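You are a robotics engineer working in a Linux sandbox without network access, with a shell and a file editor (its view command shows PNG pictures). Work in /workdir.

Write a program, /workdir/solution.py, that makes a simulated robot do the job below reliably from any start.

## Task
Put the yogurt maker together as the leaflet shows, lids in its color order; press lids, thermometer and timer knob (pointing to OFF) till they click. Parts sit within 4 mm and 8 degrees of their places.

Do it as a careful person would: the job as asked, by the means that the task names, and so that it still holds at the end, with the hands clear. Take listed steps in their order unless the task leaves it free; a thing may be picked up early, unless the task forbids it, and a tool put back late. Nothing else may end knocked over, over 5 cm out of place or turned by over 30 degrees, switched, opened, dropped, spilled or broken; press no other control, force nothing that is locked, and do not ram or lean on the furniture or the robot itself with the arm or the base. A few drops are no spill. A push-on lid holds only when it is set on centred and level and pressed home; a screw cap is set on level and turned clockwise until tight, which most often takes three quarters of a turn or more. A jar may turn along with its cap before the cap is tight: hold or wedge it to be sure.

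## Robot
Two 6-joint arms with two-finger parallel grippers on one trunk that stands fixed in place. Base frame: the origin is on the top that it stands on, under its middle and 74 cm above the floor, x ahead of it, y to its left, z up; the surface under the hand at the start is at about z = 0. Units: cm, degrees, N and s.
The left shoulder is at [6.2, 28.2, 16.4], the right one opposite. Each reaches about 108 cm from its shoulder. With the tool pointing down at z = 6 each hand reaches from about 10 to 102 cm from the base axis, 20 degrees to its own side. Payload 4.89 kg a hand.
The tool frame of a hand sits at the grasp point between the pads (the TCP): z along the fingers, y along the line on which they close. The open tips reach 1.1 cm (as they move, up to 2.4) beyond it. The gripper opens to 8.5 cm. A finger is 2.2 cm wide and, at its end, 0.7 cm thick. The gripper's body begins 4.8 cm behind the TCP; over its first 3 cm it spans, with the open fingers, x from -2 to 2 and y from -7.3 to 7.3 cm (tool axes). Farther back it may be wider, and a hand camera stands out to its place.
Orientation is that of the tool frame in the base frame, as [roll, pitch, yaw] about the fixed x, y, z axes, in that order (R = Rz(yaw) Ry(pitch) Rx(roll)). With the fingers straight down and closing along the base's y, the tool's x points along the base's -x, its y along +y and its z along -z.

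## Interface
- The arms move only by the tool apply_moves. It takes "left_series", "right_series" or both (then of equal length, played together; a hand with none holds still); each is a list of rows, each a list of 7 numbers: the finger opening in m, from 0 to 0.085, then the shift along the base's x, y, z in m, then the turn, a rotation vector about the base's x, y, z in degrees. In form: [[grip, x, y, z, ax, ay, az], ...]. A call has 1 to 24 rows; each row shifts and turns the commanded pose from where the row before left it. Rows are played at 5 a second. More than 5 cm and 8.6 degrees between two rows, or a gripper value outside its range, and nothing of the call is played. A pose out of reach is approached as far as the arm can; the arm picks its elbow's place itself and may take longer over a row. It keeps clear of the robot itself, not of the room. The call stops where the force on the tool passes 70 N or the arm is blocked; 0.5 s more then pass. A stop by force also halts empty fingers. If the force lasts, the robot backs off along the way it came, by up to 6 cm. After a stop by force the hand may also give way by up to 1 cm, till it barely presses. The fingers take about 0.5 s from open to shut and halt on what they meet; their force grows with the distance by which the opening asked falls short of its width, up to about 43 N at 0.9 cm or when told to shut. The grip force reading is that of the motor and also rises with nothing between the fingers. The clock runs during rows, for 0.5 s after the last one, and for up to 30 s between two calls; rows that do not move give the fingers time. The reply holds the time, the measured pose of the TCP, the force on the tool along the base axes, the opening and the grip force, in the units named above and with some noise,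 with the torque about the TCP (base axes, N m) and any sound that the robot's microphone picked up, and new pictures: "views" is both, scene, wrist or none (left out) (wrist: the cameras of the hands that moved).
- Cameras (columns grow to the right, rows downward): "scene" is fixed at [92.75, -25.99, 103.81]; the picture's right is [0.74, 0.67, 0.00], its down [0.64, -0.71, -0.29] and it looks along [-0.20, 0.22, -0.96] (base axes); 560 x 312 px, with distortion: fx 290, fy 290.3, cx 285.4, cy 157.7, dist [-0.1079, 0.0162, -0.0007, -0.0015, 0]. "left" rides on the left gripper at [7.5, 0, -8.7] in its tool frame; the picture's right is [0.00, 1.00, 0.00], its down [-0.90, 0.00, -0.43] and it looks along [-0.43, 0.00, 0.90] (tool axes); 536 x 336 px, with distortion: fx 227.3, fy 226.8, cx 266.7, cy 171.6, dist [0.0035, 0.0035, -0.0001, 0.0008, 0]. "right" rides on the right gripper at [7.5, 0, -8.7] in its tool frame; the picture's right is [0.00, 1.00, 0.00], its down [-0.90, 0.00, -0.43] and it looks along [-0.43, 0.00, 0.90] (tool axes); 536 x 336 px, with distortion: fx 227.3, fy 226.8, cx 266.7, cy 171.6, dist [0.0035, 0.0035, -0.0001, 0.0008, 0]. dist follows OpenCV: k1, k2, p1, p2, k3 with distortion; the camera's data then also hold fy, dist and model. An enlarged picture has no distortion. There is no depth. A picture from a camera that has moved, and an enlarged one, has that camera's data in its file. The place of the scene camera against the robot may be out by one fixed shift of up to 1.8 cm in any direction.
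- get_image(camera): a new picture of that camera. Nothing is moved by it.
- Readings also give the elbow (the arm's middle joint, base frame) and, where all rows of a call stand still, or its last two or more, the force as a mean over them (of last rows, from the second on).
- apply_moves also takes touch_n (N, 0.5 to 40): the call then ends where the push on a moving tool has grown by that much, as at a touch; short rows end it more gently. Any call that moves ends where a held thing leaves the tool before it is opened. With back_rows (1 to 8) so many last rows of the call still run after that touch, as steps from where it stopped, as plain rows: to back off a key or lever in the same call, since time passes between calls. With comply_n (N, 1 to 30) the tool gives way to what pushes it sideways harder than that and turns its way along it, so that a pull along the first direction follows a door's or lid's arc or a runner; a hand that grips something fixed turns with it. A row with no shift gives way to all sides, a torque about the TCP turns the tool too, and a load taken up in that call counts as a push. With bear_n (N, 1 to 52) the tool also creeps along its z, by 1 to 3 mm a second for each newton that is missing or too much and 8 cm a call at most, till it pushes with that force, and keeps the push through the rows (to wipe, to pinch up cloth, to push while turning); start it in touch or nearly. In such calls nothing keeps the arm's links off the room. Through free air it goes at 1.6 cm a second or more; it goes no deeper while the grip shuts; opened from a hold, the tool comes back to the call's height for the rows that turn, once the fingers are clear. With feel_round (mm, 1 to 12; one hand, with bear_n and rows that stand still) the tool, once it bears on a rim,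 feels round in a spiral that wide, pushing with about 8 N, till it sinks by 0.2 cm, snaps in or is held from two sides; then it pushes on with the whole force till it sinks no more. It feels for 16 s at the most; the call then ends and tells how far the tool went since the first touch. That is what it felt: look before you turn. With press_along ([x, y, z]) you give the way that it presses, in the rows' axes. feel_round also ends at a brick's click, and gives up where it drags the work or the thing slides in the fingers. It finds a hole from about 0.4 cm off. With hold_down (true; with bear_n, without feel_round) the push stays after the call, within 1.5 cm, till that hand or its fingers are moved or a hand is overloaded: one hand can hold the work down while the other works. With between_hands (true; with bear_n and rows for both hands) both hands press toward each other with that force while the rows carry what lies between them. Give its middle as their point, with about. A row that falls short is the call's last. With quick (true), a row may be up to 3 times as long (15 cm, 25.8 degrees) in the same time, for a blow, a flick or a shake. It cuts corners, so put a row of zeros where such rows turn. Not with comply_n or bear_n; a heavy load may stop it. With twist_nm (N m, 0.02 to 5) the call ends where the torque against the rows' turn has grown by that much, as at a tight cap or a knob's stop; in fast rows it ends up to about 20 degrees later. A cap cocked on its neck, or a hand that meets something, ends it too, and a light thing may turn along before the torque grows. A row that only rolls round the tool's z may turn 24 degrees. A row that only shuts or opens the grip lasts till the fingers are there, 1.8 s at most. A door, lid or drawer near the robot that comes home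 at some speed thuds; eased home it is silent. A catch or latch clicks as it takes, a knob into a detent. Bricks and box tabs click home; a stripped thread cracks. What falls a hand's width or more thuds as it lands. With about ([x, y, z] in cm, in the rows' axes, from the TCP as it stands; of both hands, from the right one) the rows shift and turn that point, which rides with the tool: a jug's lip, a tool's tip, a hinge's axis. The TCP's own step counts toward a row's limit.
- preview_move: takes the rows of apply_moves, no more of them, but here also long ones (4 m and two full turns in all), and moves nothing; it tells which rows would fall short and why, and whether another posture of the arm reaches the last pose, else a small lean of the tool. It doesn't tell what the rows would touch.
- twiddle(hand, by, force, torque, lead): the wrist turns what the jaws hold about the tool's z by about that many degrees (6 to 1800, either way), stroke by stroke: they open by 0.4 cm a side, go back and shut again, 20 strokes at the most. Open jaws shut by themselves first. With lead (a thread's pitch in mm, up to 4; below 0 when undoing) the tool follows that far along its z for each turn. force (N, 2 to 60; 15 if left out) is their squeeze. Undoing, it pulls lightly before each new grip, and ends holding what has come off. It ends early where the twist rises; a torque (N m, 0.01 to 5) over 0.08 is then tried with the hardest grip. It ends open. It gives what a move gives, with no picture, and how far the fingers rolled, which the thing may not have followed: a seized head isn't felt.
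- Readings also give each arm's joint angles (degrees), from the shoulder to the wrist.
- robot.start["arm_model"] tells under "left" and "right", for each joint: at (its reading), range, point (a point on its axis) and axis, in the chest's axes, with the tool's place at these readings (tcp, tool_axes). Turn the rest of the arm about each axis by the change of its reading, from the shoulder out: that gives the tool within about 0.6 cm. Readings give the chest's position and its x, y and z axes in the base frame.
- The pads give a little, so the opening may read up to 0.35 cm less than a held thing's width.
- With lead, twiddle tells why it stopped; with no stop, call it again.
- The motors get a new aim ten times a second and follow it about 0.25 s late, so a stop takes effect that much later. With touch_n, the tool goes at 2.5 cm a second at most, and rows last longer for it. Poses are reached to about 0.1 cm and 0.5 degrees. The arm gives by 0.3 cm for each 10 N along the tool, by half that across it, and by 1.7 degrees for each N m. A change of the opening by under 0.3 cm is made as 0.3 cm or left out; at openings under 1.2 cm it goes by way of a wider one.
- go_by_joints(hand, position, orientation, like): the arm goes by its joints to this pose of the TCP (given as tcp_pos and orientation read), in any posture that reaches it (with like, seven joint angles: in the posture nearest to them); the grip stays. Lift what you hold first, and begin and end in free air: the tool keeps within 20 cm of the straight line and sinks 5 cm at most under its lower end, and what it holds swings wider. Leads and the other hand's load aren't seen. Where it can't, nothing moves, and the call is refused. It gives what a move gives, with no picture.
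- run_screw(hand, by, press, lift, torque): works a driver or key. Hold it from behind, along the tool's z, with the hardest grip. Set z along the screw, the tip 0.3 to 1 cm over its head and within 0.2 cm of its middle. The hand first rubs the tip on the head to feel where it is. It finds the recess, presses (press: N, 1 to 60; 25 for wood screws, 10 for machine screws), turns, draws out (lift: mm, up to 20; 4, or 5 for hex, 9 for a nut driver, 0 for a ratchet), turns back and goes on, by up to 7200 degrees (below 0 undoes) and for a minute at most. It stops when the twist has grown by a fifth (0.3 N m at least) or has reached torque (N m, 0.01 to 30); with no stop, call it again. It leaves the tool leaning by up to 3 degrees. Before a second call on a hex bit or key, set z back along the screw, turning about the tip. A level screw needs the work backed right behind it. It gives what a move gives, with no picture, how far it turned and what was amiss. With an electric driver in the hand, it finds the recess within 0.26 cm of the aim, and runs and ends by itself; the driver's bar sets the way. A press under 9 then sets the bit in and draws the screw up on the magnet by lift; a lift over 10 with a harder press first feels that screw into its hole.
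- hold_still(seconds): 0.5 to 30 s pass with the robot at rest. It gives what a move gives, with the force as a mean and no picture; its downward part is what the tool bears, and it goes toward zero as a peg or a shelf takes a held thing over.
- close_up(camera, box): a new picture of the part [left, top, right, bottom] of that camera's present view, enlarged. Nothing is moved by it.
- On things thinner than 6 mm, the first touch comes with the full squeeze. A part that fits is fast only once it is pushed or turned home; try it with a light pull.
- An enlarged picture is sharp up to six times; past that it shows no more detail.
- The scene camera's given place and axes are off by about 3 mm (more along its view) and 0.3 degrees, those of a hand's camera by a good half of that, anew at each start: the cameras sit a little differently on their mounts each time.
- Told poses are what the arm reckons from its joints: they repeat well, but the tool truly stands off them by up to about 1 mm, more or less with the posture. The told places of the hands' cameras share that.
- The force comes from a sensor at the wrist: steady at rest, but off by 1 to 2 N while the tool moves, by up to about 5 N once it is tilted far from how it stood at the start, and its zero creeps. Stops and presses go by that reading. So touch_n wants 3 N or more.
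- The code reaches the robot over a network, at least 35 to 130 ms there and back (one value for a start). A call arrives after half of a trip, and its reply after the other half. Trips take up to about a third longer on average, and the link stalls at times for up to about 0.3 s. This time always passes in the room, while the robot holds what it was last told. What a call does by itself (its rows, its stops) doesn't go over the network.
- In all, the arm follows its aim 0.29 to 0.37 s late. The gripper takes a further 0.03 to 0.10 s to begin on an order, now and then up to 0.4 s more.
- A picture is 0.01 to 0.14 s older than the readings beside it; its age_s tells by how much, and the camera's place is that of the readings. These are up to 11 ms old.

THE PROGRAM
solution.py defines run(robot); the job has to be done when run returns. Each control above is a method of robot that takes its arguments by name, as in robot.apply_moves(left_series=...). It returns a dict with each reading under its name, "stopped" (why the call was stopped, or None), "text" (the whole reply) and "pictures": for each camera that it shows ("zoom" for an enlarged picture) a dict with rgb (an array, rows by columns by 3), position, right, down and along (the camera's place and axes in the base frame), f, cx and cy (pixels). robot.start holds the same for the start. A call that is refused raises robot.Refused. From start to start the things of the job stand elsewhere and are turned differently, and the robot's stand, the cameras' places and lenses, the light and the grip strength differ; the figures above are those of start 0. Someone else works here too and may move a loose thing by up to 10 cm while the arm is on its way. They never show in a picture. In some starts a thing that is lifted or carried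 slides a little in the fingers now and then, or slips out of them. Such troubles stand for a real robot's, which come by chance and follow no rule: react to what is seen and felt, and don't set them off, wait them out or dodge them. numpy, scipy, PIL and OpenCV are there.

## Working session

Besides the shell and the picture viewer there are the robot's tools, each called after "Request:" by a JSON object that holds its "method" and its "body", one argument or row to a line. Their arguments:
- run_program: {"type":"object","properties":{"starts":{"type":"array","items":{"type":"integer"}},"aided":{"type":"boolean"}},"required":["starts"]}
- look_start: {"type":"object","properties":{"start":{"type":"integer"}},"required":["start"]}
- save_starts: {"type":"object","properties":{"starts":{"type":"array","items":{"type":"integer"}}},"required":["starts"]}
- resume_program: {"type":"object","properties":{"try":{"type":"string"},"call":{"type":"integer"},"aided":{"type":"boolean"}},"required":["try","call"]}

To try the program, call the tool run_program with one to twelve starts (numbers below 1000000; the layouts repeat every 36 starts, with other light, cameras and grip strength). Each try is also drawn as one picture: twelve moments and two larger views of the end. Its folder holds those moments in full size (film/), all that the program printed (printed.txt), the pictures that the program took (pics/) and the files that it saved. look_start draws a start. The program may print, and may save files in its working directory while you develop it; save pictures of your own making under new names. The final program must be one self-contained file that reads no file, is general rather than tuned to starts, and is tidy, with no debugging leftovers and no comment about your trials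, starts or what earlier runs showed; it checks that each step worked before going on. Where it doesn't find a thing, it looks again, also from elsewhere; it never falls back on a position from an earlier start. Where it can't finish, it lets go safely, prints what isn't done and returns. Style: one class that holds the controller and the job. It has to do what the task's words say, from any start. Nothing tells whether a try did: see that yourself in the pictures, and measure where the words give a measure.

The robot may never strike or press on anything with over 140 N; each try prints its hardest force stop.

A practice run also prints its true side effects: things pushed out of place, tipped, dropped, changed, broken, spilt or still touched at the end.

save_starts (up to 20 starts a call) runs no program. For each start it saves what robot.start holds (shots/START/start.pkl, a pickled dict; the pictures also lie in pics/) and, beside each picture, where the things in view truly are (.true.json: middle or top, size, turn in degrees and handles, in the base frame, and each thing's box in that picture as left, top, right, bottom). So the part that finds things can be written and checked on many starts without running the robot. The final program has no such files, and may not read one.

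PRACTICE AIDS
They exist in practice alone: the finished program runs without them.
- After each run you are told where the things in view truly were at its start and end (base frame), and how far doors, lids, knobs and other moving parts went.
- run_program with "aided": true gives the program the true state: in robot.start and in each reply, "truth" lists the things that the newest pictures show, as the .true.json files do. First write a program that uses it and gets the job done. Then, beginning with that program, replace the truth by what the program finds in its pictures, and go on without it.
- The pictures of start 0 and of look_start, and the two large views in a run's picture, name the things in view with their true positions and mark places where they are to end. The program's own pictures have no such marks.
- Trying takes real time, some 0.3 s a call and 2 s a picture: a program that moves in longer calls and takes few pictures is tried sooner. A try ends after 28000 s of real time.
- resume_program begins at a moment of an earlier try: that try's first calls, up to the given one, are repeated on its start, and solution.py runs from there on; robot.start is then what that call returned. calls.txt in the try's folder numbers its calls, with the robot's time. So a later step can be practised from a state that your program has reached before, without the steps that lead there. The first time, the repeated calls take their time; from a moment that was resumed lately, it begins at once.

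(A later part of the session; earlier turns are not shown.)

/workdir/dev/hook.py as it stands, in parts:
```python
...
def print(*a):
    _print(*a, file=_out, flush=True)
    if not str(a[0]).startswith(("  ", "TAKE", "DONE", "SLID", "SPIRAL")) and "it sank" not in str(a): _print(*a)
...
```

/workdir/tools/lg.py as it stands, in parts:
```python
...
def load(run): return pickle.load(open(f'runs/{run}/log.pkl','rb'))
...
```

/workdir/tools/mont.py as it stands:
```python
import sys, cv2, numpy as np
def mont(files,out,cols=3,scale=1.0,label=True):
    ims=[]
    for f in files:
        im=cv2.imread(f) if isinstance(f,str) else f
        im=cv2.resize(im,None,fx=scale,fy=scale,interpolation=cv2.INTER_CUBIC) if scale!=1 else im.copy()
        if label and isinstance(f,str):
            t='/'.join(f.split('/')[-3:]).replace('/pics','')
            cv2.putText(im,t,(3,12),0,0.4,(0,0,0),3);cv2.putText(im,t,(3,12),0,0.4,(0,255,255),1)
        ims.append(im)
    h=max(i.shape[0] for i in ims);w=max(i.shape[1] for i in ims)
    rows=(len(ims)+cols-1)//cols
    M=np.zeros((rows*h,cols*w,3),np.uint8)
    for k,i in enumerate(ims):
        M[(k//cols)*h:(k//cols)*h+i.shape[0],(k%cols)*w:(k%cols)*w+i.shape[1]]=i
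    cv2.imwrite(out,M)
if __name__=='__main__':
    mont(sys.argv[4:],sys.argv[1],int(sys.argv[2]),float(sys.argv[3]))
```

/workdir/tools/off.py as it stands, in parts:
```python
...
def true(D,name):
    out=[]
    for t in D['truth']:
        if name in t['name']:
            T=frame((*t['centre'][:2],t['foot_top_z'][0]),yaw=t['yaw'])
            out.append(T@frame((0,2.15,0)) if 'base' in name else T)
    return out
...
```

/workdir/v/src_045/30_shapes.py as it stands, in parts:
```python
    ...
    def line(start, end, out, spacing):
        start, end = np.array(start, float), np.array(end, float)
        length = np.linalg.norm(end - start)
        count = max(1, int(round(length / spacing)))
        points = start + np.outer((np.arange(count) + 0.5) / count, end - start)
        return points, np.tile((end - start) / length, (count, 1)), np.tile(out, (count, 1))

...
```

View /tmp/m.png

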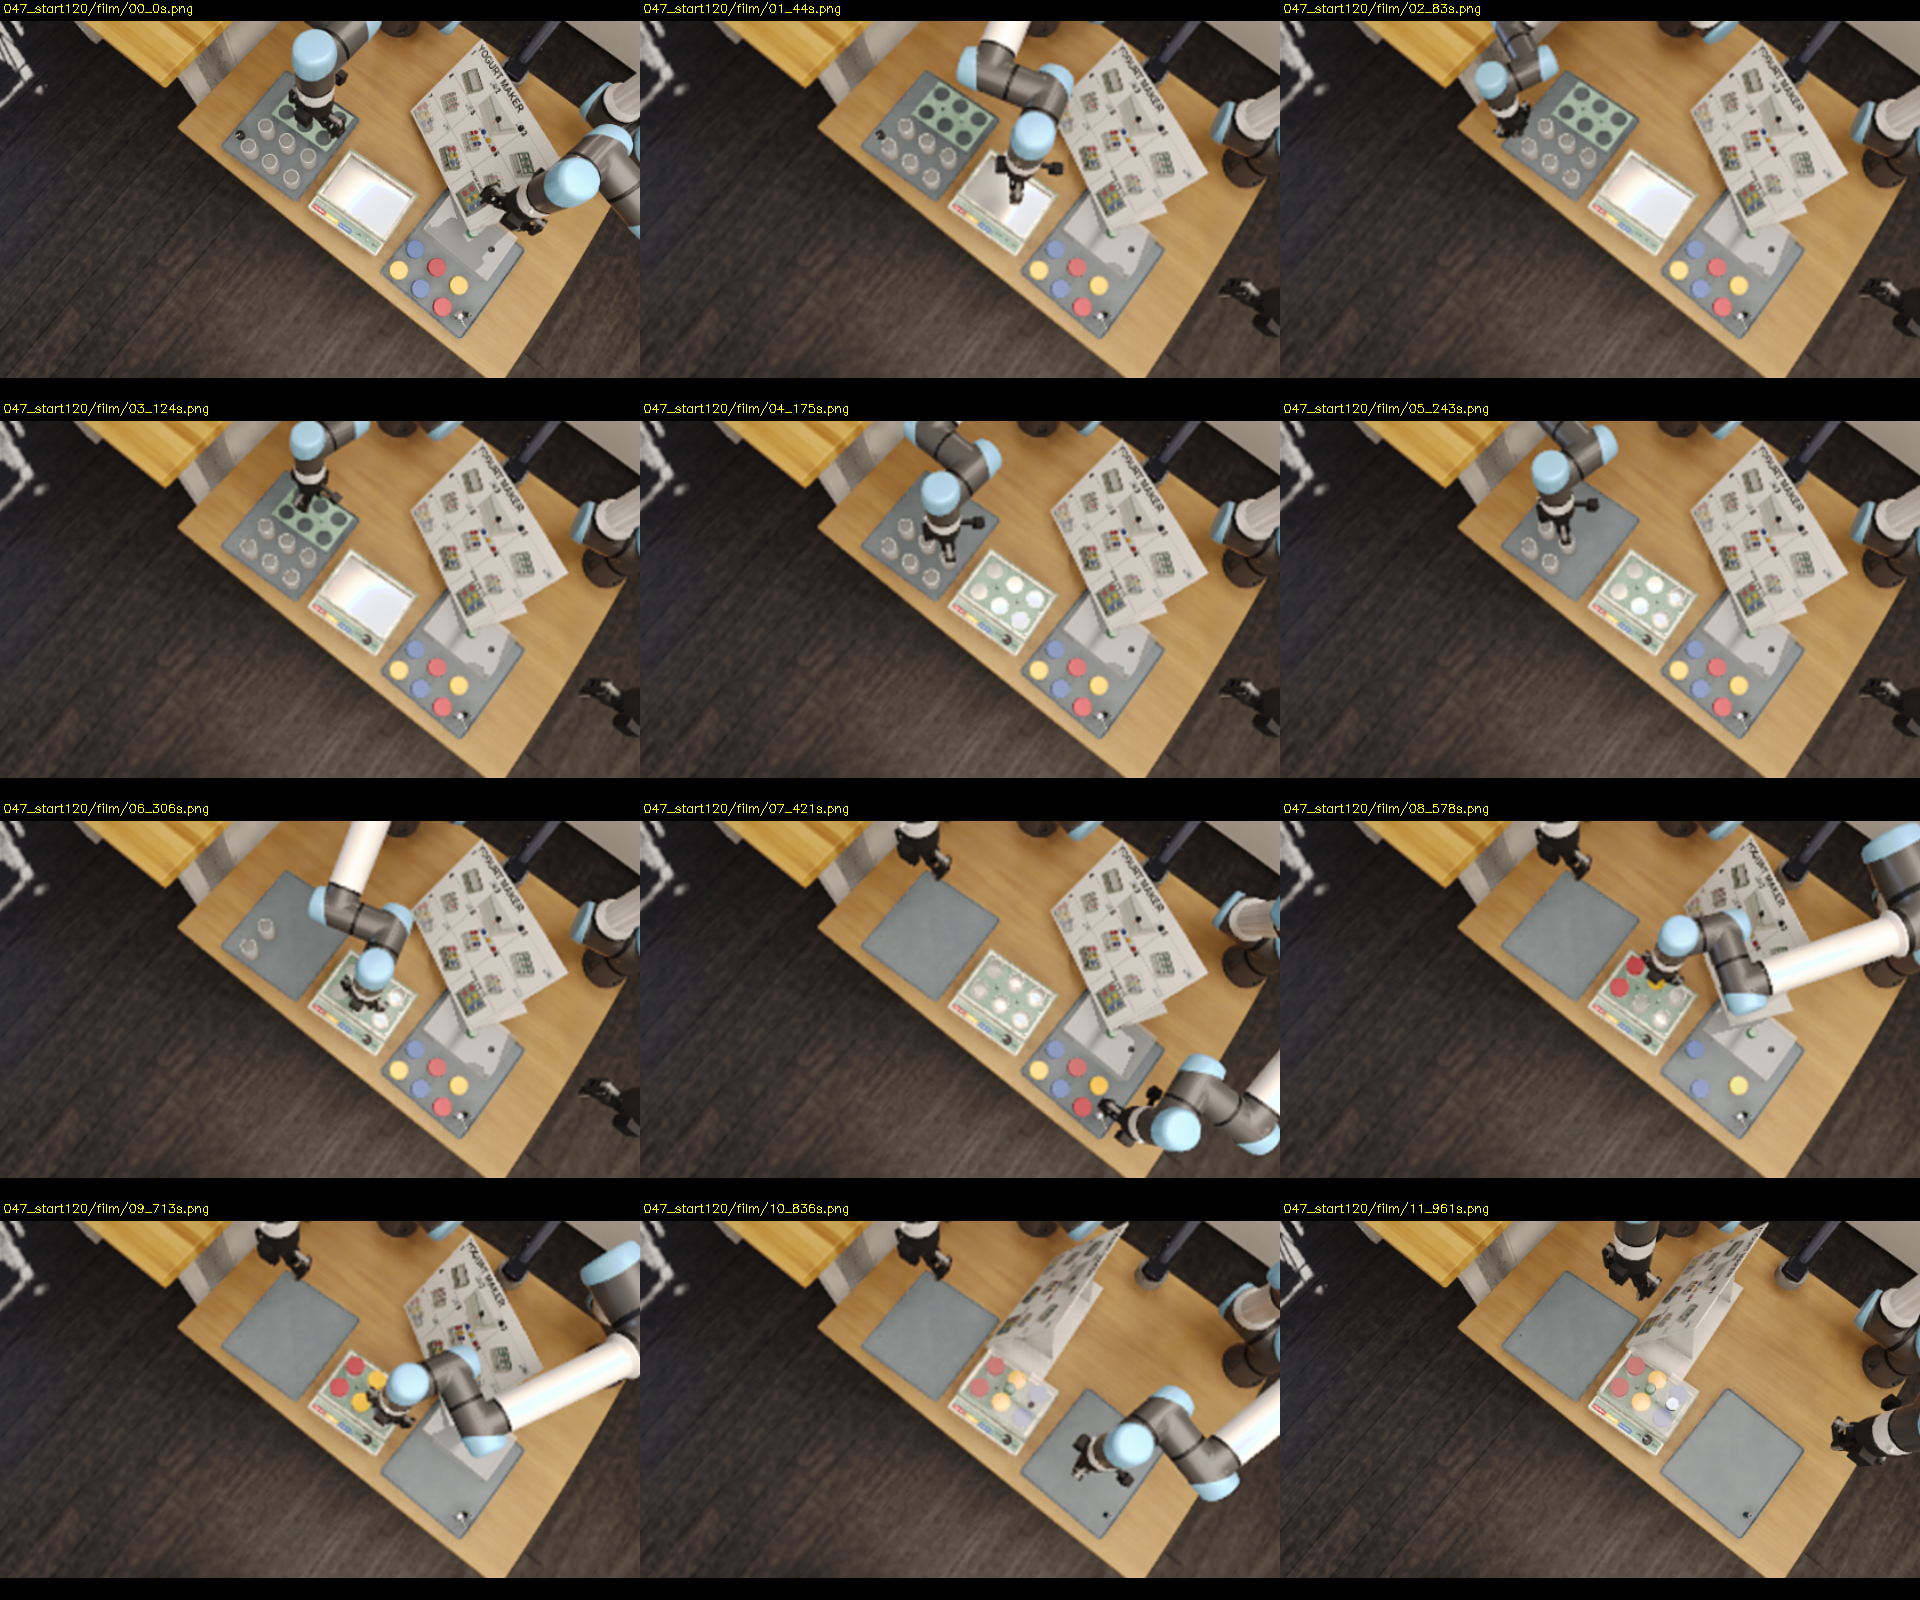

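```bash
cd /workdir && awk '/DONE blue lid/{n++} n>=2' runs/047_start120/log.txt | grep -v "search-puzzle" | sed -n 1,40p; echo; awk '/DONE blue lid/{n++} n>=2' runs/047_start156/log.txt | grep -v "search-puzzle" | sed -n 1,50p; grep -n "weigh" runs/04[3-7]*/log.txt | head -80
```

```text
DONE blue lid c501 t=746.3 in base [ 7.27 -3.97  7.95]
  #118 c503 search-check_base base at [ 63.91 -11.69   0.  ] yaw 93.0 tilt 0.0 m0.71 s0.00 err [ 0.16  0.32 -0.05] yaw 0.0 truetilt 0
  #118 c503 check_base base at [ 63.74 -11.9    0.  ] yaw 92.8 tilt 0.0 m0.72 s0.75 err [-0.01  0.1  -0.05] yaw -0.2 truetilt 0
  #118 c503 check_base base at [ 63.74 -11.9    0.  ] yaw 92.8 tilt 0.0 m0.72 s0.75 err [-0.01  0.1  -0.05] yaw -0.2 truetilt 0
  #119 c505 search-sight cover at [54.29 17.81  0.5 ] yaw 87.5 tilt 0.0 m0.97 s0.00 err [-0.11  0.01 -0.05] yaw -1.5 truetilt 0
  #119 c505 sight cover at [54.31 17.86  0.5 ] yaw 88.5 tilt 0.0 m0.98 s1.00 err [-0.09  0.06 -0.05] yaw -0.5 truetilt 0
  c506 weigh 1.2
TAKE cover c506 t=755.8 yaw -92 lean 0 room 9.00
  #120 c509 take cover at [54.32 17.88  0.5 ] yaw 88.6 tilt 0.0 m0.97 s1.00 err [-0.08  0.08 -0.05] yaw -0.4 truetilt 0
  #121 c517 take cover at [54.18 17.91  0.5 ] yaw 88.8 tilt 0.0 m1.00 s0.73 err [-0.02  0.11 -0.05] yaw -0.2 truetilt 0
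  gap 3.01 held [ 0.02 -0.02  8.42]
  c519 weigh 4.6
  #122 c522 check_load cover at [ 63.61 -12.    14.11] yaw 92.8 tilt 0.5 m0.49 s0.72 err [-0.09 -0.57 -0.14] yaw 0.8 truetilt 16
  #122 c522 check_load cover at [ 63.62 -11.99  14.13] yaw 92.8 tilt 0.5 m0.51 s0.72 err [-0.08 -0.56 -0.12] yaw 0.8 truetilt 16
  #122 c522 check_load cover at [ 63.65 -12.6   14.38] yaw 91.9 tilt 7.4 m0.56 s0.72 err [-0.06 -0.71  0.09] yaw -0.1 truetilt 16
  load [ 0.03 -0.09  0.  ] [ 0.   -0.   -0.27] gap 3.01
  #123 c525 check_load cover at [ 63.87 -11.96   6.46] yaw 93.6 tilt 0.3 m0.43 s0.73 err [-0.05 -0.16  0.01] yaw 0.6 truetilt 6
  #123 c525 check_load cover at [ 63.64 -11.9    7.47] yaw 91.0 tilt 0.3 m0.65 s0.72 err [-0.27 -0.1   1.02] yaw -2.0 truetilt 6
  #123 c525 check_load cover at [ 63.83 -11.11   6.57] yaw 92.8 tilt 7.1 m0.86 s0.73 err [-0.06  0.21  0.09] yaw -0.2 truetilt 6
SLID cover c525 [ 0.78  0.05 -0.1 ] [0.03 7.14 0.09] gap 3.01
  c531 sink left 0.04 F [0.3, -0.5, -3.3] T [0.08, 0.02, 0.01]
  #124 c534 put cover at [ 63.92 -11.93   5.04] yaw 93.7 tilt 0.0 m0.71 s1.00 err [ 0.02  0.17 -0.01] yaw 0.7 truetilt 0
DONE cover c534 t=793.8 in base [-0.04 -0.17  5.04]
  #127 c540 puzzle_out thermometer at [73.82 28.68  2.2 ] yaw -114.5 tilt 90.0 m0.65 s1.00 err [-0.14  0.15 -0.  ] yaw 90.5 truetilt 90
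  #127 c540 puzzle_out thermometer at [73.83 28.67  2.23] yaw 64.9 tilt 91.2 m0.75 s1.00 err [-0.08  0.12  0.08] yaw -90.1 truetilt 90
  #127 c540 puzzle_out thermometer at [73.82 28.68  2.2 ] yaw -116.1 tilt 90.0 m0.67 s1.00 err [-0.08  0.12 -0.  ] yaw 88.9 truetilt 90
  #127 c540 puzzle_out thermometer at [73.82 28.68  2.22] yaw 62.9 tilt 91.1 m0.72 s1.00 err [-0.15  0.16  0.07] yaw -92.1 truetilt 90
TAKE thermometer c540 t=806.7 yaw 64 lean 1 room 0.00
  #128 c543 take thermometer at [73.82 28.64  2.23] yaw 64.6 tilt 91.2 m0.81 s1.00 err [-0.11  0.1   0.08] yaw -90.4 truetilt 90
  #129 c551 take thermometer at [73.85 28.58  2.23] yaw 66.2 tilt 91.2 m0.69 s0.66 err [-0.14  0.07  0.08] yaw 85.2 truetilt 90
  gap 0.38 held [3.66 0.02 1.92]
  c557 sink left 0.06 F [0.9, -0.8, -0.4] T [0.1, 0.1, 0.02]
  #132 c565 puzzle_out thermometer at [68.47 17.18  2.2 ] yaw 89.5 tilt 90.0 m0.72 s1.00 err [-0.05  0.08 -0.  ] yaw 90.5 truetilt 90
  #132 c565 puzzle_out thermometer at [68.48 17.16  2.29] yaw -92.6 tilt 90.2 m0.73 s1.00 err [-0.05  0.06  0.1 ] yaw -91.6 truetilt 90
TAKE thermometer c565 t=858.8 yaw 90 lean 45 room 3.85
  #133 c569 take thermometer at [68.45 17.2   2.2 ] yaw 89.0 tilt 90.0 m0.79 s1.00 err [-0.1  0.1 -0. ] yaw 90.0 truetilt 90
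  #134 c577 take thermometer at [68.46 17.18  2.2 ] yaw 88.4 tilt 90.0 m0.97 s0.74 err [-0.01  0.18 -0.  ] yaw 91.4 truetilt 90
  gap 3.39 held [-0.5   0.    0.91]
  #135 c581 check_load thermometer at [63.57 -4.84 19.95] yaw -89.6 tilt 0.2 m0.97 s0.74 err [ 0.06  0.15 -0.05] yaw 178.4 truetilt 0
  load [ 0.04 -0.01 -0.  ] [-0. -0. -0.] gap 3.39

DONE blue lid c471 t=701.1 in base [ 7.29 -3.97  7.98]
  #118 c473 search-check_base base at [ 63.92 -11.83   0.  ] yaw 93.0 tilt 0.0 m0.61 s0.00 err [ 0.17  0.18 -0.05] yaw 0.0 truetilt 0
  #118 c473 check_base base at [ 63.71 -11.97   0.  ] yaw 92.8 tilt 0.0 m0.72 s0.76 err [-0.04  0.03 -0.05] yaw -0.2 truetilt 0
  #118 c473 check_base base at [ 63.71 -11.97   0.  ] yaw 92.8 tilt 0.0 m0.72 s0.76 err [-0.05  0.03 -0.05] yaw -0.2 truetilt 0
  #119 c475 search-sight cover at [54.17 17.79  0.5 ] yaw 87.5 tilt 0.0 m0.98 s0.00 err [-0.13 -0.01 -0.05] yaw -1.5 truetilt 0
  #119 c475 sight cover at [54.24 17.84  0.5 ] yaw 88.4 tilt 0.0 m1.00 s1.00 err [-0.06  0.04 -0.05] yaw -0.6 truetilt 0
  c476 weigh -0.3
TAKE cover c476 t=710.4 yaw -92 lean 0 room 9.00
  #120 c479 take cover at [54.28 17.87  0.5 ] yaw 88.5 tilt 0.0 m0.99 s1.00 err [-0.02  0.07 -0.05] yaw -0.5 truetilt 0
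  #121 c482 take cover at [54.32 17.85  0.5 ] yaw 88.5 tilt 0.0 m0.94 s0.72 err [ 0.02  0.05 -0.05] yaw -0.5 truetilt 0
  gap 3.0 held [-0.02  0.06  8.39]
  c484 weigh 4.6
Trying again: the cover slipped out of the fingers
  #123 c494 search-survey cover at [56.46 22.53  0.5 ] yaw 90.0 tilt 0.0 m0.97 s0.00 err [ 0.06  0.13 -0.05] yaw 2.0 truetilt 0
  #123 c494 search-survey holder at [72.58 31.15  0.5 ] yaw 0.0 tilt 0.0 m0.87 s0.00 
  #123 c494 search-survey thermometer at [74.08 28.03  2.55] yaw -112.5 tilt 68.0 m0.65 s0.00 err [ 0.07 -0.63 -0.59] yaw 92.5 truetilt 90
  #123 c494 search-survey thermometer at [75.71 33.78  2.55] yaw 82.5 tilt 68.0 m0.54 s0.00 err [ 0.5   0.68 -0.59] yaw -72.5 truetilt 90
  #123 c494 search-survey thermometer at [50.83  4.53  2.2 ] yaw -75.0 tilt 90.0 m0.46 s0.00 err [-24.71 -23.86  -0.  ] yaw 130.0 truetilt 90
  #123 c494 search-survey thermometer at [81.96  9.4   2.2 ] yaw 180.0 tilt 90.0 m0.38 s0.00 err [  9.56 -21.4   -0.  ] yaw 25.0 truetilt 90
  #123 c494 search-survey thermometer at [77.83  5.03  2.2 ] yaw -90.0 tilt 90.0 m0.36 s0.00 err [  2.93 -23.27  -0.  ] yaw 115.0 truetilt 90
  #123 c494 search-survey thermometer at [82.71 -0.97  2.2 ] yaw -82.5 tilt 90.0 m0.35 s0.00 err [  7.48 -29.29  -0.  ] yaw 122.5 truetilt 90
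  #123 c494 search-survey thermometer at [49.08 10.15  2.2 ] yaw 0.0 tilt 90.0 m0.30 s0.00 err [-28.32 -20.65  -0.  ] yaw -155.0 truetilt 90
  #123 c494 search-survey thermometer at [81.96 27.15  2.2 ] yaw 180.0 tilt 90.0 m0.29 s0.00 err [ 9.56 -3.65 -0.  ] yaw 25.0 truetilt 90
  #126 c501 puzzle_out thermometer at [73.81 28.62  2.2 ] yaw -114.4 tilt 90.0 m0.68 s1.00 err [-0.06  0.1  -0.  ] yaw 90.6 truetilt 90
  #126 c501 puzzle_out thermometer at [73.8  28.63  2.24] yaw 64.8 tilt 90.4 m0.64 s1.00 err [-0.06  0.1   0.06] yaw -90.2 truetilt 90
  #126 c501 puzzle_out thermometer at [73.79 28.63  2.2 ] yaw -114.8 tilt 90.0 m0.67 s1.00 err [-0.06  0.1  -0.  ] yaw 90.2 truetilt 90
  #126 c501 puzzle_out thermometer at [73.8  28.63  2.24] yaw 64.7 tilt 90.4 m0.65 s1.00 err [-0.06  0.1   0.06] yaw -90.3 truetilt 90
  #127 c504 search-check_base base at [ 63.96 -11.72   0.  ] yaw 93.0 tilt 0.0 m0.64 s0.00 err [ 0.2   0.29 -0.05] yaw 0.0 truetilt 0
  #127 c504 check_base base at [ 63.74 -11.96  -0.  ] yaw 92.8 tilt 0.0 m0.71 s0.77 err [-0.02  0.04 -0.05] yaw -0.2 truetilt 0
  #127 c504 check_base base at [ 63.74 -11.96   0.  ] yaw 92.8 tilt 0.0 m0.71 s0.77 err [-0.02  0.04 -0.05] yaw -0.2 truetilt 0
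  #128 c506 search-sight cover at [56.33 22.4   0.5 ] yaw 87.5 tilt 0.0 m0.98 s0.00 err [-0.07  0.   -0.05] yaw -0.5 truetilt 0
  #128 c506 sight cover at [56.4  22.47  0.5 ] yaw 88.3 tilt 0.0 m0.94 s1.00 err [-0.    0.07 -0.05] yaw 0.3 truetilt 0
  c507 weigh 0.4
TAKE cover c507 t=780.3 yaw -92 lean 0 room 9.00
  #129 c510 take cover at [56.4  22.51  0.5 ] yaw 88.2 tilt 0.0 m0.94 s1.00 err [-0.    0.11 -0.05] yaw 0.2 truetilt 0
  #130 c518 take cover at [56.41 22.53  0.5 ] yaw 88.2 tilt 0.0 m0.97 s0.72 err [ 0.01  0.13 -0.05] yaw 0.2 truetilt 0
  gap 3.0 held [ 0.06 -0.01  8.39]
  c520 weigh 4.6
  #131 c524 check_load cover at [63.02 36.8   4.13] yaw 87.7 tilt 0.1 m0.46 s0.73 err [-0.07 -0.2  -0.02] yaw -0.3 truetilt 6
  #131 c524 check_load cover at [63.19 36.9   5.09] yaw 89.4 tilt 0.1 m0.66 s0.71 err [ 0.09 -0.1   0.94] yaw 1.4 truetilt 6
  #131 c524 check_load cover at [63.04 37.61  4.25] yaw 88.1 tilt 6.5 m0.94 s0.73 err [-0.07  0.17  0.08] yaw 0.1 truetilt 6
SLID cover c524 [ 0.75 -0.02 -0.13] [-0.    6.59  0.25] gap 3.0
  #132 c528 check_load cover at [ 63.8  -12.01  14.35] yaw 93.1 tilt 0.1 m0.88 s0.73 err [-0.    0.19  0.1 ] yaw 0.1 truetilt 1
  load [-0.03  0.04  0.  ] [ 0.    0.   -0.24] gap 3.0
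  #133 c531 check_load cover at [ 63.79 -11.88   6.35] yaw 92.6 tilt 0.2 m0.82 s0.73 err [-0.    0.11  0.  ] yaw -0.4 truetilt 1
  load [ 0.02 -0.01  0.  ] [-0.    0.   -0.02] gap 3.0
  c533 sink left 0.04 F [-0.6, 1.1, -2.2] T [-0.08, -0.05, 0.01]
  #134 c536 put cover at [ 63.78 -12.     5.04] yaw 93.4 tilt 0.0 m0.72 s1.00 err [ 0.08  0.1  -0.01] yaw 0.4 truetilt 0
DONE cover c536 t=825.3 in base [-0.04 -0.05  5.04]
  #137 c542 puzzle_out thermometer at [73.82 28.63  2.2 ] yaw -114.4 tilt 90.0 m0.69 s1.00 err [-0.04  0.11 -0.  ] yaw 90.6 truetilt 90
runs/043_start48/log.txt:6:  c5 weigh -0.2
runs/043_start48/log.txt:11:  c14 weigh 4.1
runs/044_start17/log.txt:21:  c32 weigh -0.3
runs/044_start17/log.txt:26:  c42 weigh 1.1
runs/044_start17/log.txt:76:  c79 weigh 0.2
runs/044_start17/log.txt:81:  c89 weigh 3.3
runs/044_start22/log.txt:21:  c32 weigh 0.2
runs/044_start22/log.txt:26:  c41 weigh 1.7
runs/044_start22/log.txt:80:  c81 weigh 0.2
runs/044_start22/log.txt:85:  c90 weigh 2.6
runs/045_start22/log.txt:21:  c32 weigh 0.1
runs/045_start22/log.txt:26:  c42 weigh 1.2
runs/045_start22/log.txt:79:  c82 weigh -0.0
runs/045_start22/log.txt:84:  c92 weigh 2.8
runs/047_start120/log.txt:18:  c30 weigh 0.4
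runs/047_start120/log.txt:40:  c70 weigh -0.0
runs/047_start120/log.txt:45:  c83 weigh 1.4
runs/047_start120/log.txt:55:  c104 weigh 0.4
runs/047_start120/log.txt:70:  c127 weigh 0.7
runs/047_start120/log.txt:87:  c152 weigh 0.5
runs/047_start120/log.txt:102:  c182 weigh 0.2
runs/047_start120/log.txt:119:  c204 weigh -0.0
runs/047_start120/log.txt:134:  c229 weigh 0.9
runs/047_start120/log.txt:175:  c269 weigh 0.2
runs/047_start120/log.txt:193:  c308 weigh -0.3
runs/047_start120/log.txt:211:  c346 weigh -0.0
runs/047_start120/log.txt:229:  c386 weigh 0.6
runs/047_start120/log.txt:247:  c421 weigh 0.6
runs/047_start120/log.txt:265:  c461 weigh 0.7
runs/047_start120/log.txt:286:  c506 weigh 1.2
runs/047_start120/log.txt:291:  c519 weigh 4.6
runs/047_start120/log.txt:352:  c599 weigh -0.2
runs/047_start156/log.txt:18:  c30 weigh -0.1
runs/047_start156/log.txt:40:  c71 weigh -0.0
runs/047_start156/log.txt:45:  c80 weigh 0.8
runs/047_start156/log.txt:55:  c100 weigh 0.1
runs/047_start156/log.txt:70:  c121 weigh 0.2
runs/047_start156/log.txt:85:  c145 weigh -0.4
runs/047_start156/log.txt:100:  c171 weigh -0.0
runs/047_start156/log.txt:117:  c197 weigh 0.6
runs/047_start156/log.txt:132:  c218 weigh -0.2
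runs/047_start156/log.txt:175:  c259 weigh -0.1
runs/047_start156/log.txt:197:  c290 weigh 0.3
runs/047_start156/log.txt:215:  c324 weigh 0.1
runs/047_start156/log.txt:233:  c358 weigh 0.4
runs/047_start156/log.txt:251:  c395 weigh 0.7
runs/047_start156/log.txt:269:  c437 weigh 0.6
runs/047_start156/log.txt:290:  c476 weigh -0.3
runs/047_start156/log.txt:295:  c484 weigh 4.6
runs/047_start156/log.txt:322:  c507 weigh 0.4
runs/047_start156/log.txt:327:  c520 weigh 4.6
runs/047_start156/log.txt:399:  c592 weigh 0.6
runs/047_start54/log.txt:18:  c30 weigh -0.0
runs/047_start54/log.txt:45:  c66 weigh -0.0
runs/047_start54/log.txt:50:  c79 weigh 2.5
runs/047_start54/log.txt:64:  c108 weigh -0.1
runs/047_start54/log.txt:79:  c133 weigh -0.0
runs/047_start54/log.txt:96:  c155 weigh 0.1
runs/047_start54/log.txt:111:  c176 weigh -0.2
runs/047_start54/log.txt:126:  c202 weigh 0.4
runs/047_start54/log.txt:141:  c232 weigh 0.4
runs/047_start54/log.txt:184:  c273 weigh 0.1
runs/047_start54/log.txt:202:  c313 weigh -0.2
runs/047_start54/log.txt:220:  c348 weigh -0.1
runs/047_start54/log.txt:238:  c380 weigh 0.1
runs/047_start54/log.txt:256:  c410 weigh -0.0
runs/047_start54/log.txt:274:  c451 weigh -0.0
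runs/047_start54/log.txt:295:  c493 weigh 0.1
runs/047_start54/log.txt:300:  c502 weigh 3.2
runs/047_start54/log.txt:320:  c523 weigh -0.0
```

```bash
cd /workdir && cp -r src v/src_047 && cat > solution.py <<'EOF'
import numpy as np
def run(robot):
    for s, n in ((0.8, 14), (2, 12), (4, 10), (8, 8)):
        R = [robot.hold_still(seconds=s) for _ in range(n)]
        F = np.array([r["left_wrist_force"] for r in R]); T = np.array([r["left_ft_torque"] for r in R])
        print(s, "Fz", F[:, 2], "std", F.std(0).round(2), "T", T.mean(0).round(3), T.std(0).round(3))
EOF
sed -n 500,524p runs/047_start120/calls.txt | cut -c1-200
```

```text
500 744.0 s apply_moves
501 746.3 s apply_moves
502 750.0 s apply_moves
503 750.1 s get_image
504 753.7 s apply_moves
505 753.8 s close_up
506 755.8 s apply_moves
507 757.7 s apply_moves
508 759.7 s apply_moves
509 759.8 s get_image
510 760.9 s apply_moves
511 762.0 s apply_moves
512 763.0 s apply_moves
513 764.1 s apply_moves
514 765.1 s apply_moves
515 767.8 s apply_moves
516 769.3 s apply_moves
517 769.4 s get_image
518 770.8 s apply_moves
519 772.3 s apply_moves
520 774.0 s apply_moves
521 777.4 s apply_moves
522 777.5 s get_image
523 778.7 s apply_moves
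524 783.0 s apply_moves
```

Request:
{"method": "resume_program", "body": {
  "try": "047_start120",
  "call": 518,
  "aided": true
}}

```text
start 120: the program ran to its end; ended at 936 s after 44 calls; force stops 0; side effects: yog cover is still touched; picture: runs/048_start120/film.png
truly, at the start (base frame, cm): yogurt maker base middle [65.9, -11.9, 2.9], turned 93.0 degrees; jar rack middle [53.9, -40.7, 2.8], turned 92.0 degrees; yogurt jar middle [74.6, -47.6, 3.9], turned 92.0 degrees; yogurt jar middle [66.7, -48.0, 3.9], turned 92.0 degrees; yogurt jar middle [74.3, -39.7, 3.9], turned 92.0 degrees; yogurt jar middle [66.4, -40.1, 3.9], turned 92.0 degrees; yogurt jar middle [73.9, -31.8, 3.9], turned 92.0 degrees; yogurt jar middle [66.0, -32.2, 3.9], turned 92.0 degrees; clear cover middle [54.3, 17.8, 4.4], turned 88.0 degrees; red jar lid middle [67.1, 16.4, 1.1], turned 88.0 degrees; red jar lid middle [75.1, 24.2, 1.1], turned 88.0 degrees; yellow jar lid middle [74.7, 8.2, 1.1], turned 88.0 degrees; yellow jar lid middle [67.4, 24.4, 1.1], turned 88.0 degrees; blue jar lid middle [74.9, 16.2, 1.1], turned 88.0 degrees; blue jar lid middle [66.9, 8.4, 1.1], turned 88.0 degrees; dial thermometer middle [74.9, 30.8, 2.2], turned 154.0 degrees
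truly, at the end (base frame, cm): yogurt maker base middle [65.9, -11.9, 2.9], turned 93.0 degrees; jar rack middle [63.7, -12.0, 4.5], turned 93.0 degrees; yogurt jar middle [68.0, -19.1, 5.6], turned 58.0 degrees; yogurt jar middle [60.4, -19.5, 5.6], turned 139.0 degrees; yogurt jar middle [67.6, -11.8, 5.6], turned 138.0 degrees; yogurt jar middle [59.8, -12.2, 5.6], turned 133.0 degrees; yogurt jar middle [67.4, -4.6, 5.6], turned 178.0 degrees; yogurt jar middle [59.4, -5.0, 5.6], turned 98.0 degrees; clear cover middle [54.2, 18.0, 5.5], turned 89.0 degrees; red jar lid middle [60.4, -19.5, 8.7], turned 93.0 degrees; red jar lid middle [68.0, -19.1, 8.7], turned -127.0 degrees; yellow jar lid middle [59.8, -12.2, 8.7], turned 123.0 degrees; yellow jar lid middle [67.6, -11.8, 8.7], turned 94.0 degrees; blue jar lid middle [67.4, -4.6, 8.7], turned 88.0 degrees; blue jar lid middle [59.4, -5.0, 8.7], turned 88.0 degrees; dial thermometer middle [74.9, 30.9, 2.2], turned 155.0 degrees
0.8 Fz [-4.6 -4.6 -4.6 -4.6 -4.6 -4.6 -4.4 -4.3 -4.4 -4.5 -4.4 -4.2 -4.3 -3.8] std [0.11 0.12 0.22] T [ 0.295 -0.132  0.027] [0.021 0.021 0.005]
2 Fz [-4.2 -4.  -3.9 -4.  -4.  -4.3 -3.9 -3.7 -3.9 -3.8 -3.8 -3.9] std [0.13 0.1  0.16] T [ 0.223 -0.09   0.023] [0.024 0.024 0.006]
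4 Fz [-3.9 -3.9 -3.6 -3.7 -3.7 -3.6 -3.6 -3.4 -3.4 -3.7] std [0.06 0.13 0.16] T [ 0.202 -0.047  0.008] [0.016 0.015 0.006]
8 Fz [-3.4 -3.8 -3.4 -3.2 -3.2 -3.2 -3.3 -3.2] std [0.16 0.11 0.19] T [ 0.18  -0.038 -0.002] [0.017 0.019 0.004]
```

```bash
cd /workdir && cat > solution.py <<'EOF'
import numpy as np
np.set_printoptions(precision=2, suppress=True, linewidth=200)
def run(robot):
    g = 0.05
    def go(name, step, n):
        robot.apply_moves(left_series=[[g, *step]] * n + [[g, 0, 0, 0, 0, 0, 0]])
        r = robot.apply_moves(left_series=[[g, 0, 0, 0, 0, 0, 0]] * 4)
        r2 = robot.hold_still(seconds=3)
        print(name, r["left_wrist_force"], r["left_ft_torque"], r2["left_wrist_force"], r2["left_ft_torque"])
    go("none", [0] * 6, 1)
    for k in range(6):
        go("up", [0, 0, 0.004, 0, 0, 0], 3)
    for k in range(3):
        go("down", [0, 0, -0.004, 0, 0, 0], 3)
    for k in range(4):
        go("far+", [0.02, 0.02, 0.0, 0, 0, 0], 5)
        go("far-", [-0.02, -0.02, 0.0, 0, 0, 0], 5)
EOF
```

```text
(no output)
```

Request:
{"method": "resume_program", "body": {
  "try": "047_start120",
  "call": 505,
  "aided": true
}}

```text
start 120: the program ran to its end; ended at 874 s after 54 calls; force stops 0; side effects: none; picture: runs/049_start120/film.png
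truly, at the start (base frame, cm): yogurt maker base middle [65.9, -11.9, 2.9], turned 93.0 degrees; jar rack middle [53.9, -40.7, 2.8], turned 92.0 degrees; yogurt jar middle [74.6, -47.6, 3.9], turned 92.0 degrees; yogurt jar middle [66.7, -48.0, 3.9], turned 92.0 degrees; yogurt jar middle [74.3, -39.7, 3.9], turned 92.0 degrees; yogurt jar middle [66.4, -40.1, 3.9], turned 92.0 degrees; yogurt jar middle [73.9, -31.8, 3.9], turned 92.0 degrees; yogurt jar middle [66.0, -32.2, 3.9], turned 92.0 degrees; clear cover middle [54.3, 17.8, 4.4], turned 88.0 degrees; red jar lid middle [67.1, 16.4, 1.1], turned 88.0 degrees; red jar lid middle [75.1, 24.2, 1.1], turned 88.0 degrees; yellow jar lid middle [74.7, 8.2, 1.1], turned 88.0 degrees; yellow jar lid middle [67.4, 24.4, 1.1], turned 88.0 degrees; blue jar lid middle [74.9, 16.2, 1.1], turned 88.0 degrees; blue jar lid middle [66.9, 8.4, 1.1], turned 88.0 degrees; dial thermometer middle [74.9, 30.8, 2.2], turned 154.0 degrees
truly, at the end (base frame, cm): yogurt maker base middle [65.9, -11.9, 2.9], turned 93.0 degrees; jar rack middle [63.7, -12.0, 4.5], turned 93.0 degrees; yogurt jar middle [68.0, -19.1, 5.6], turned 58.0 degrees; yogurt jar middle [60.4, -19.5, 5.6], turned 139.0 degrees; yogurt jar middle [67.6, -11.8, 5.6], turned 138.0 degrees; yogurt jar middle [59.8, -12.2, 5.6], turned 133.0 degrees; yogurt jar middle [67.4, -4.6, 5.6], turned 178.0 degrees; yogurt jar middle [59.4, -5.0, 5.6], turned 98.0 degrees; clear cover middle [54.4, 17.8, 4.4], turned 89.0 degrees; red jar lid middle [60.4, -19.5, 8.7], turned 93.0 degrees; red jar lid middle [68.0, -19.1, 8.7], turned -127.0 degrees; yellow jar lid middle [59.8, -12.2, 8.7], turned 123.0 degrees; yellow jar lid middle [67.6, -11.8, 8.7], turned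 94.0 degrees; blue jar lid middle [67.4, -4.6, 8.7], turned 88.0 degrees; blue jar lid middle [59.4, -5.0, 8.7], turned 88.0 degrees; dial thermometer middle [75.0, 30.8, 2.2], turned 155.0 degrees
none [0.5, -0.5, -1.4] [0.09, 0.04, 0.0] [0.4, -0.7, -1.4] [0.11, 0.03, 0.0]
up [0.7, -0.5, -1.4] [0.08, 0.09, -0.01] [0.9, -0.6, -1.3] [0.09, 0.12, -0.01]
up [0.3, -1.2, -1.3] [0.19, 0.05, -0.01] [0.4, -1.0, -1.3] [0.17, 0.06, -0.01]
up [1.5, -0.5, -1.5] [0.09, 0.2, -0.01] [1.3, -0.6, -1.4] [0.1, 0.18, -0.02]
up [0.3, -1.1, -0.9] [0.18, 0.04, 0.0] [0.3, -1.0, -0.8] [0.16, 0.04, 0.0]
up [0.3, -0.4, -0.9] [0.08, 0.02, -0.01] [0.2, -0.4, -1.0] [0.08, 0.02, -0.01]
up [0.6, -0.8, -1.2] [0.13, 0.09, -0.02] [0.6, -0.9, -0.9] [0.14, 0.09, -0.02]
down [-0.3, -1.1, -0.8] [0.18, -0.06, 0.01] [-0.2, -1.0, -0.9] [0.17, -0.04, 0.01]
down [0.7, -1.0, -0.5] [0.16, 0.09, 0.01] [0.7, -1.0, -0.3] [0.16, 0.09, 0.02]
down [0.6, -1.2, -0.9] [0.18, 0.07, 0.01] [0.5, -1.2, -0.7] [0.19, 0.07, 0.01]
far+ [0.3, -0.9, -0.7] [0.14, 0.02, 0.0] [-0.1, -0.8, -0.5] [0.13, -0.04, 0.01]
far- [1.5, -0.1, -0.5] [0.03, 0.21, -0.01] [1.5, -0.2, -0.6] [0.06, 0.2, -0.01]
far+ [0.2, -0.7, -0.7] [0.11, 0.01, 0.0] [0.1, -0.6, -0.6] [0.1, 0.0, 0.0]
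far- [1.0, -0.2, -0.3] [0.06, 0.14, 0.0] [1.1, -0.1, -0.2] [0.05, 0.15, 0.0]
far+ [0.9, -0.7, -0.9] [0.11, 0.11, 0.01] [0.7, -0.8, -1.0] [0.12, 0.08, 0.0]
far- [0.8, -0.3, -0.8] [0.07, 0.11, 0.0] [0.8, 0.0, -0.6] [0.02, 0.11, 0.01]
far+ [1.1, -0.7, -0.3] [0.11, 0.14, 0.01] [1.2, -0.6, -0.2] [0.11, 0.15, -0.01]
far- [1.3, -0.8, -0.8] [0.14, 0.18, 0.0] [1.3, -1.0, -0.8] [0.17, 0.19, -0.01]
```

```bash
cd /workdir && ls shots | sort -n | tr '\n' ' '; ls shots/12 shots/12/pics; cat shots/12/pics/*scene.json; python3 -c "
import json;print(json.dumps(json.load(open('shots/12/pics/000_scene.true.json')))[:1500])"
```

```text
0 1 2 3 4 5 6 7 8 9 10 11 12 13 14 15 16 17 19 20 21 22 23 24 25 26 27 28 29 30 31 32 33 34 35 36 37 53 54 shots/12:
pics
start.pkl

shots/12/pics:
000_left.json
000_left.png
000_left.true.json
000_right.json
000_right.png
000_right.true.json
000_scene.json
000_scene.png
000_scene.true.json
{"position": [89.84, -11.47, 113.19], "right": [-0.3537, 0.9354, 0.0], "down": [0.9092, 0.3438, -0.2349], "along": [-0.2197, -0.0831, -0.972], "f": 361.6, "cx": 285.4, "cy": 157.7, "fy": 361.9, "dist": [-0.1079, 0.0162, -0.0007, -0.0015, 0], "model": "radial", "age_s": 0.106}{"time_s": 0.0, "things": [{"name": "yogurt maker base", "centre": [65.9, -11.9, 2.9], "size": [24.0, 21.3, 5.7], "yaw": 93.0, "tilt": 0, "foot_top_z": [0.0, 5.7], "box": [269, 127, 363, 218]}, {"name": "jar rack", "centre": [53.9, -40.7, 2.8], "size": [21.2, 14.2, 4.6], "yaw": 93.0, "tilt": 0, "foot_top_z": [0.5, 5.1], "box": [208, 81, 281, 139]}, {"name": "yogurt jar", "centre": [74.6, -47.6, 3.9], "size": [4.8, 4.8, 6.8], "yaw": 93.0, "tilt": 0, "foot_top_z": [0.5, 7.3], "box": [190, 149, 209, 167]}, {"name": "yogurt jar", "centre": [66.7, -47.9, 3.9], "size": [4.8, 4.8, 6.8], "yaw": 93.0, "tilt":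 0, "foot_top_z": [0.5, 7.3], "box": [199, 125, 217, 145]}, {"name": "yogurt jar", "centre": [74.3, -39.7, 3.9], "size": [4.8, 4.8, 6.8], "yaw": 93.0, "tilt": 0, "foot_top_z": [0.5, 7.3], "box": [214, 156, 232, 175]}, {"name": "yogurt jar", "centre": [66.4, -40.0, 3.9], "size": [4.8, 4.8, 6.8], "yaw": 93.0, "tilt": 0, "foot_top_z": [0.5, 7.3], "box": [222, 133, 240, 152]}, {"name": "yogurt jar", "centre": [73.9, -31.8, 3.9], "size": [4.8, 4.8, 6.8], "yaw": 93.0, "tilt": 0, "foot_top_z": [0.5, 7.3], "box": [238, 164, 255, 183]}, {"name": "yogurt jar", "centre": [66.0, -32.2, 3.9], "size": [4.8, 4.8, 6.8], "yaw": 93.0, "tilt": 0, "foot_top_z": [0.5, 7.3], "box": [246, 140, 263, 159]}, {"name": "clear cover", "centre": [54.3, 17.8, 4.4], "size": [22.8, 15.8, 7.7], "yaw": 88.0, "tilt": 0, "foot_top_z": [0.5, 8.2], "box": [373, 139, 460, 208]}, {"name": "red jar lid", "centre": [67.1, 
```

```bash
cd /workdir && cat > /tmp/top.py <<'EOF'
import cv2, json, numpy as np, sys
sys.path.insert(0,'tools')
from mont import mont
def top(png, js, z=0.5, s=3.0):
    c=json.load(open(js)); im=cv2.imread(png)
    xs=np.arange(0,90,1/s); ys=np.arange(-66,66,1/s)
    X,Y=np.meshgrid(xs,ys,indexing='ij'); P=np.stack([X,Y,np.full_like(X,z)],-1)-c['position']
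    x=P@c['right']/(P@c['along']); y=P@c['down']/(P@c['along']); k1,k2,p1,p2=c['dist'][:4]; r2=x*x+y*y; g=1+k1*r2+k2*r2*r2
    out=cv2.remap(im,np.float32(x*g*c['f']+c['cx']),np.float32(y*g*c['fy']+c['cy']),cv2.INTER_CUBIC)
    for yy in (-20,0,20): cv2.line(out,(int((yy+66)*s),0),(int((yy+66)*s),int(50*s)),(0,0,255),1)
    cv2.line(out,(0,int(50*s)),(out.shape[1],int(50*s)),(0,0,255),1)
    return out
if __name__=='__main__':
    ims=[]
    for n in [k if k!=18 else 54 for k in range(36)]:
        o=top(f'shots/{n}/pics/000_scene.png',f'shots/{n}/pics/000_scene.json',s=2.5); cv2.putText(o,str(n),(3,15),0,0.6,(0,255,255),2); ims.append(o)
    mont(ims,'/tmp/m.png',6)
EOF
python3 /tmp/top.py; cp /tmp/top.py tools/top.py
```

```text
(no output)
```

View /tmp/m.png

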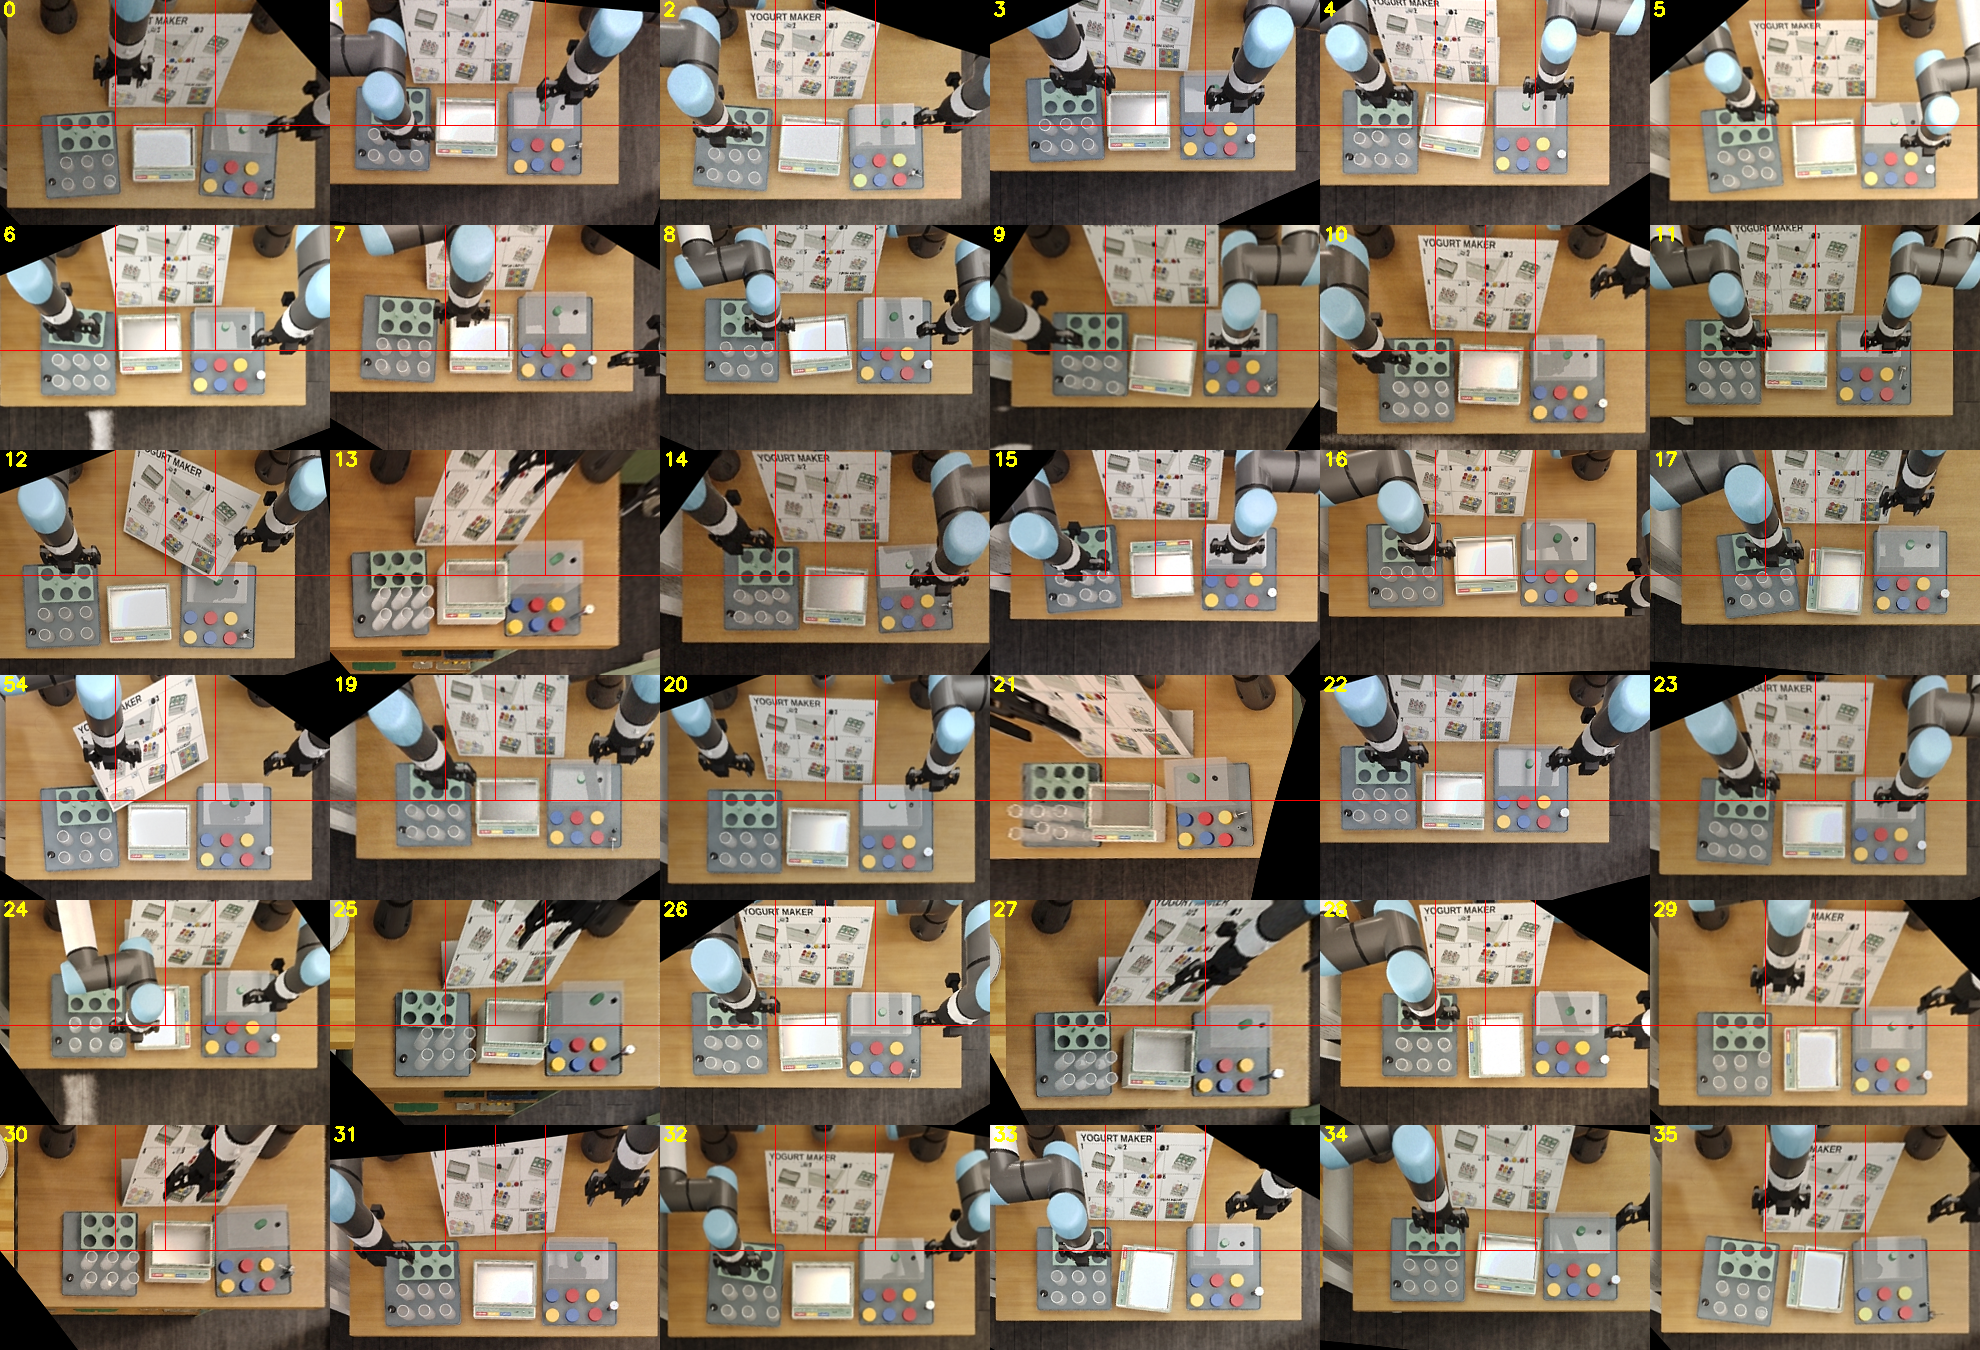

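```bash
cd /workdir && cat > solution.py <<'EOF'
import numpy as np
np.set_printoptions(precision=2, suppress=True, linewidth=200)
def run(robot):
    hand = "left" if robot.start["left_finger_gap"] < 4 else "right"
    g = (robot.start[hand + "_finger_gap"] - 1.1) / 100
    def go(name, step, n):
        robot.apply_moves(**{hand + "_series": [[g, *step]] * n + [[g, 0, 0, 0, 0, 0, 0]]})
        r = robot.apply_moves(**{hand + "_series": [[g, 0, 0, 0, 0, 0, 0]] * 4})
        F, T = np.array(r[hand + "_wrist_force"]), np.array(r[hand + "_ft_torque"])
        print(name, r[hand + "_tcp_pos"][2], F, T, "corr", T + np.cross([0, 0, -0.14], F))
    go("none", [0] * 6, 1)
    for k in range(6):
        go("up", [0, 0, 0.004, 0, 0, 0], 2)
EOF
```

```text
(no output)
```

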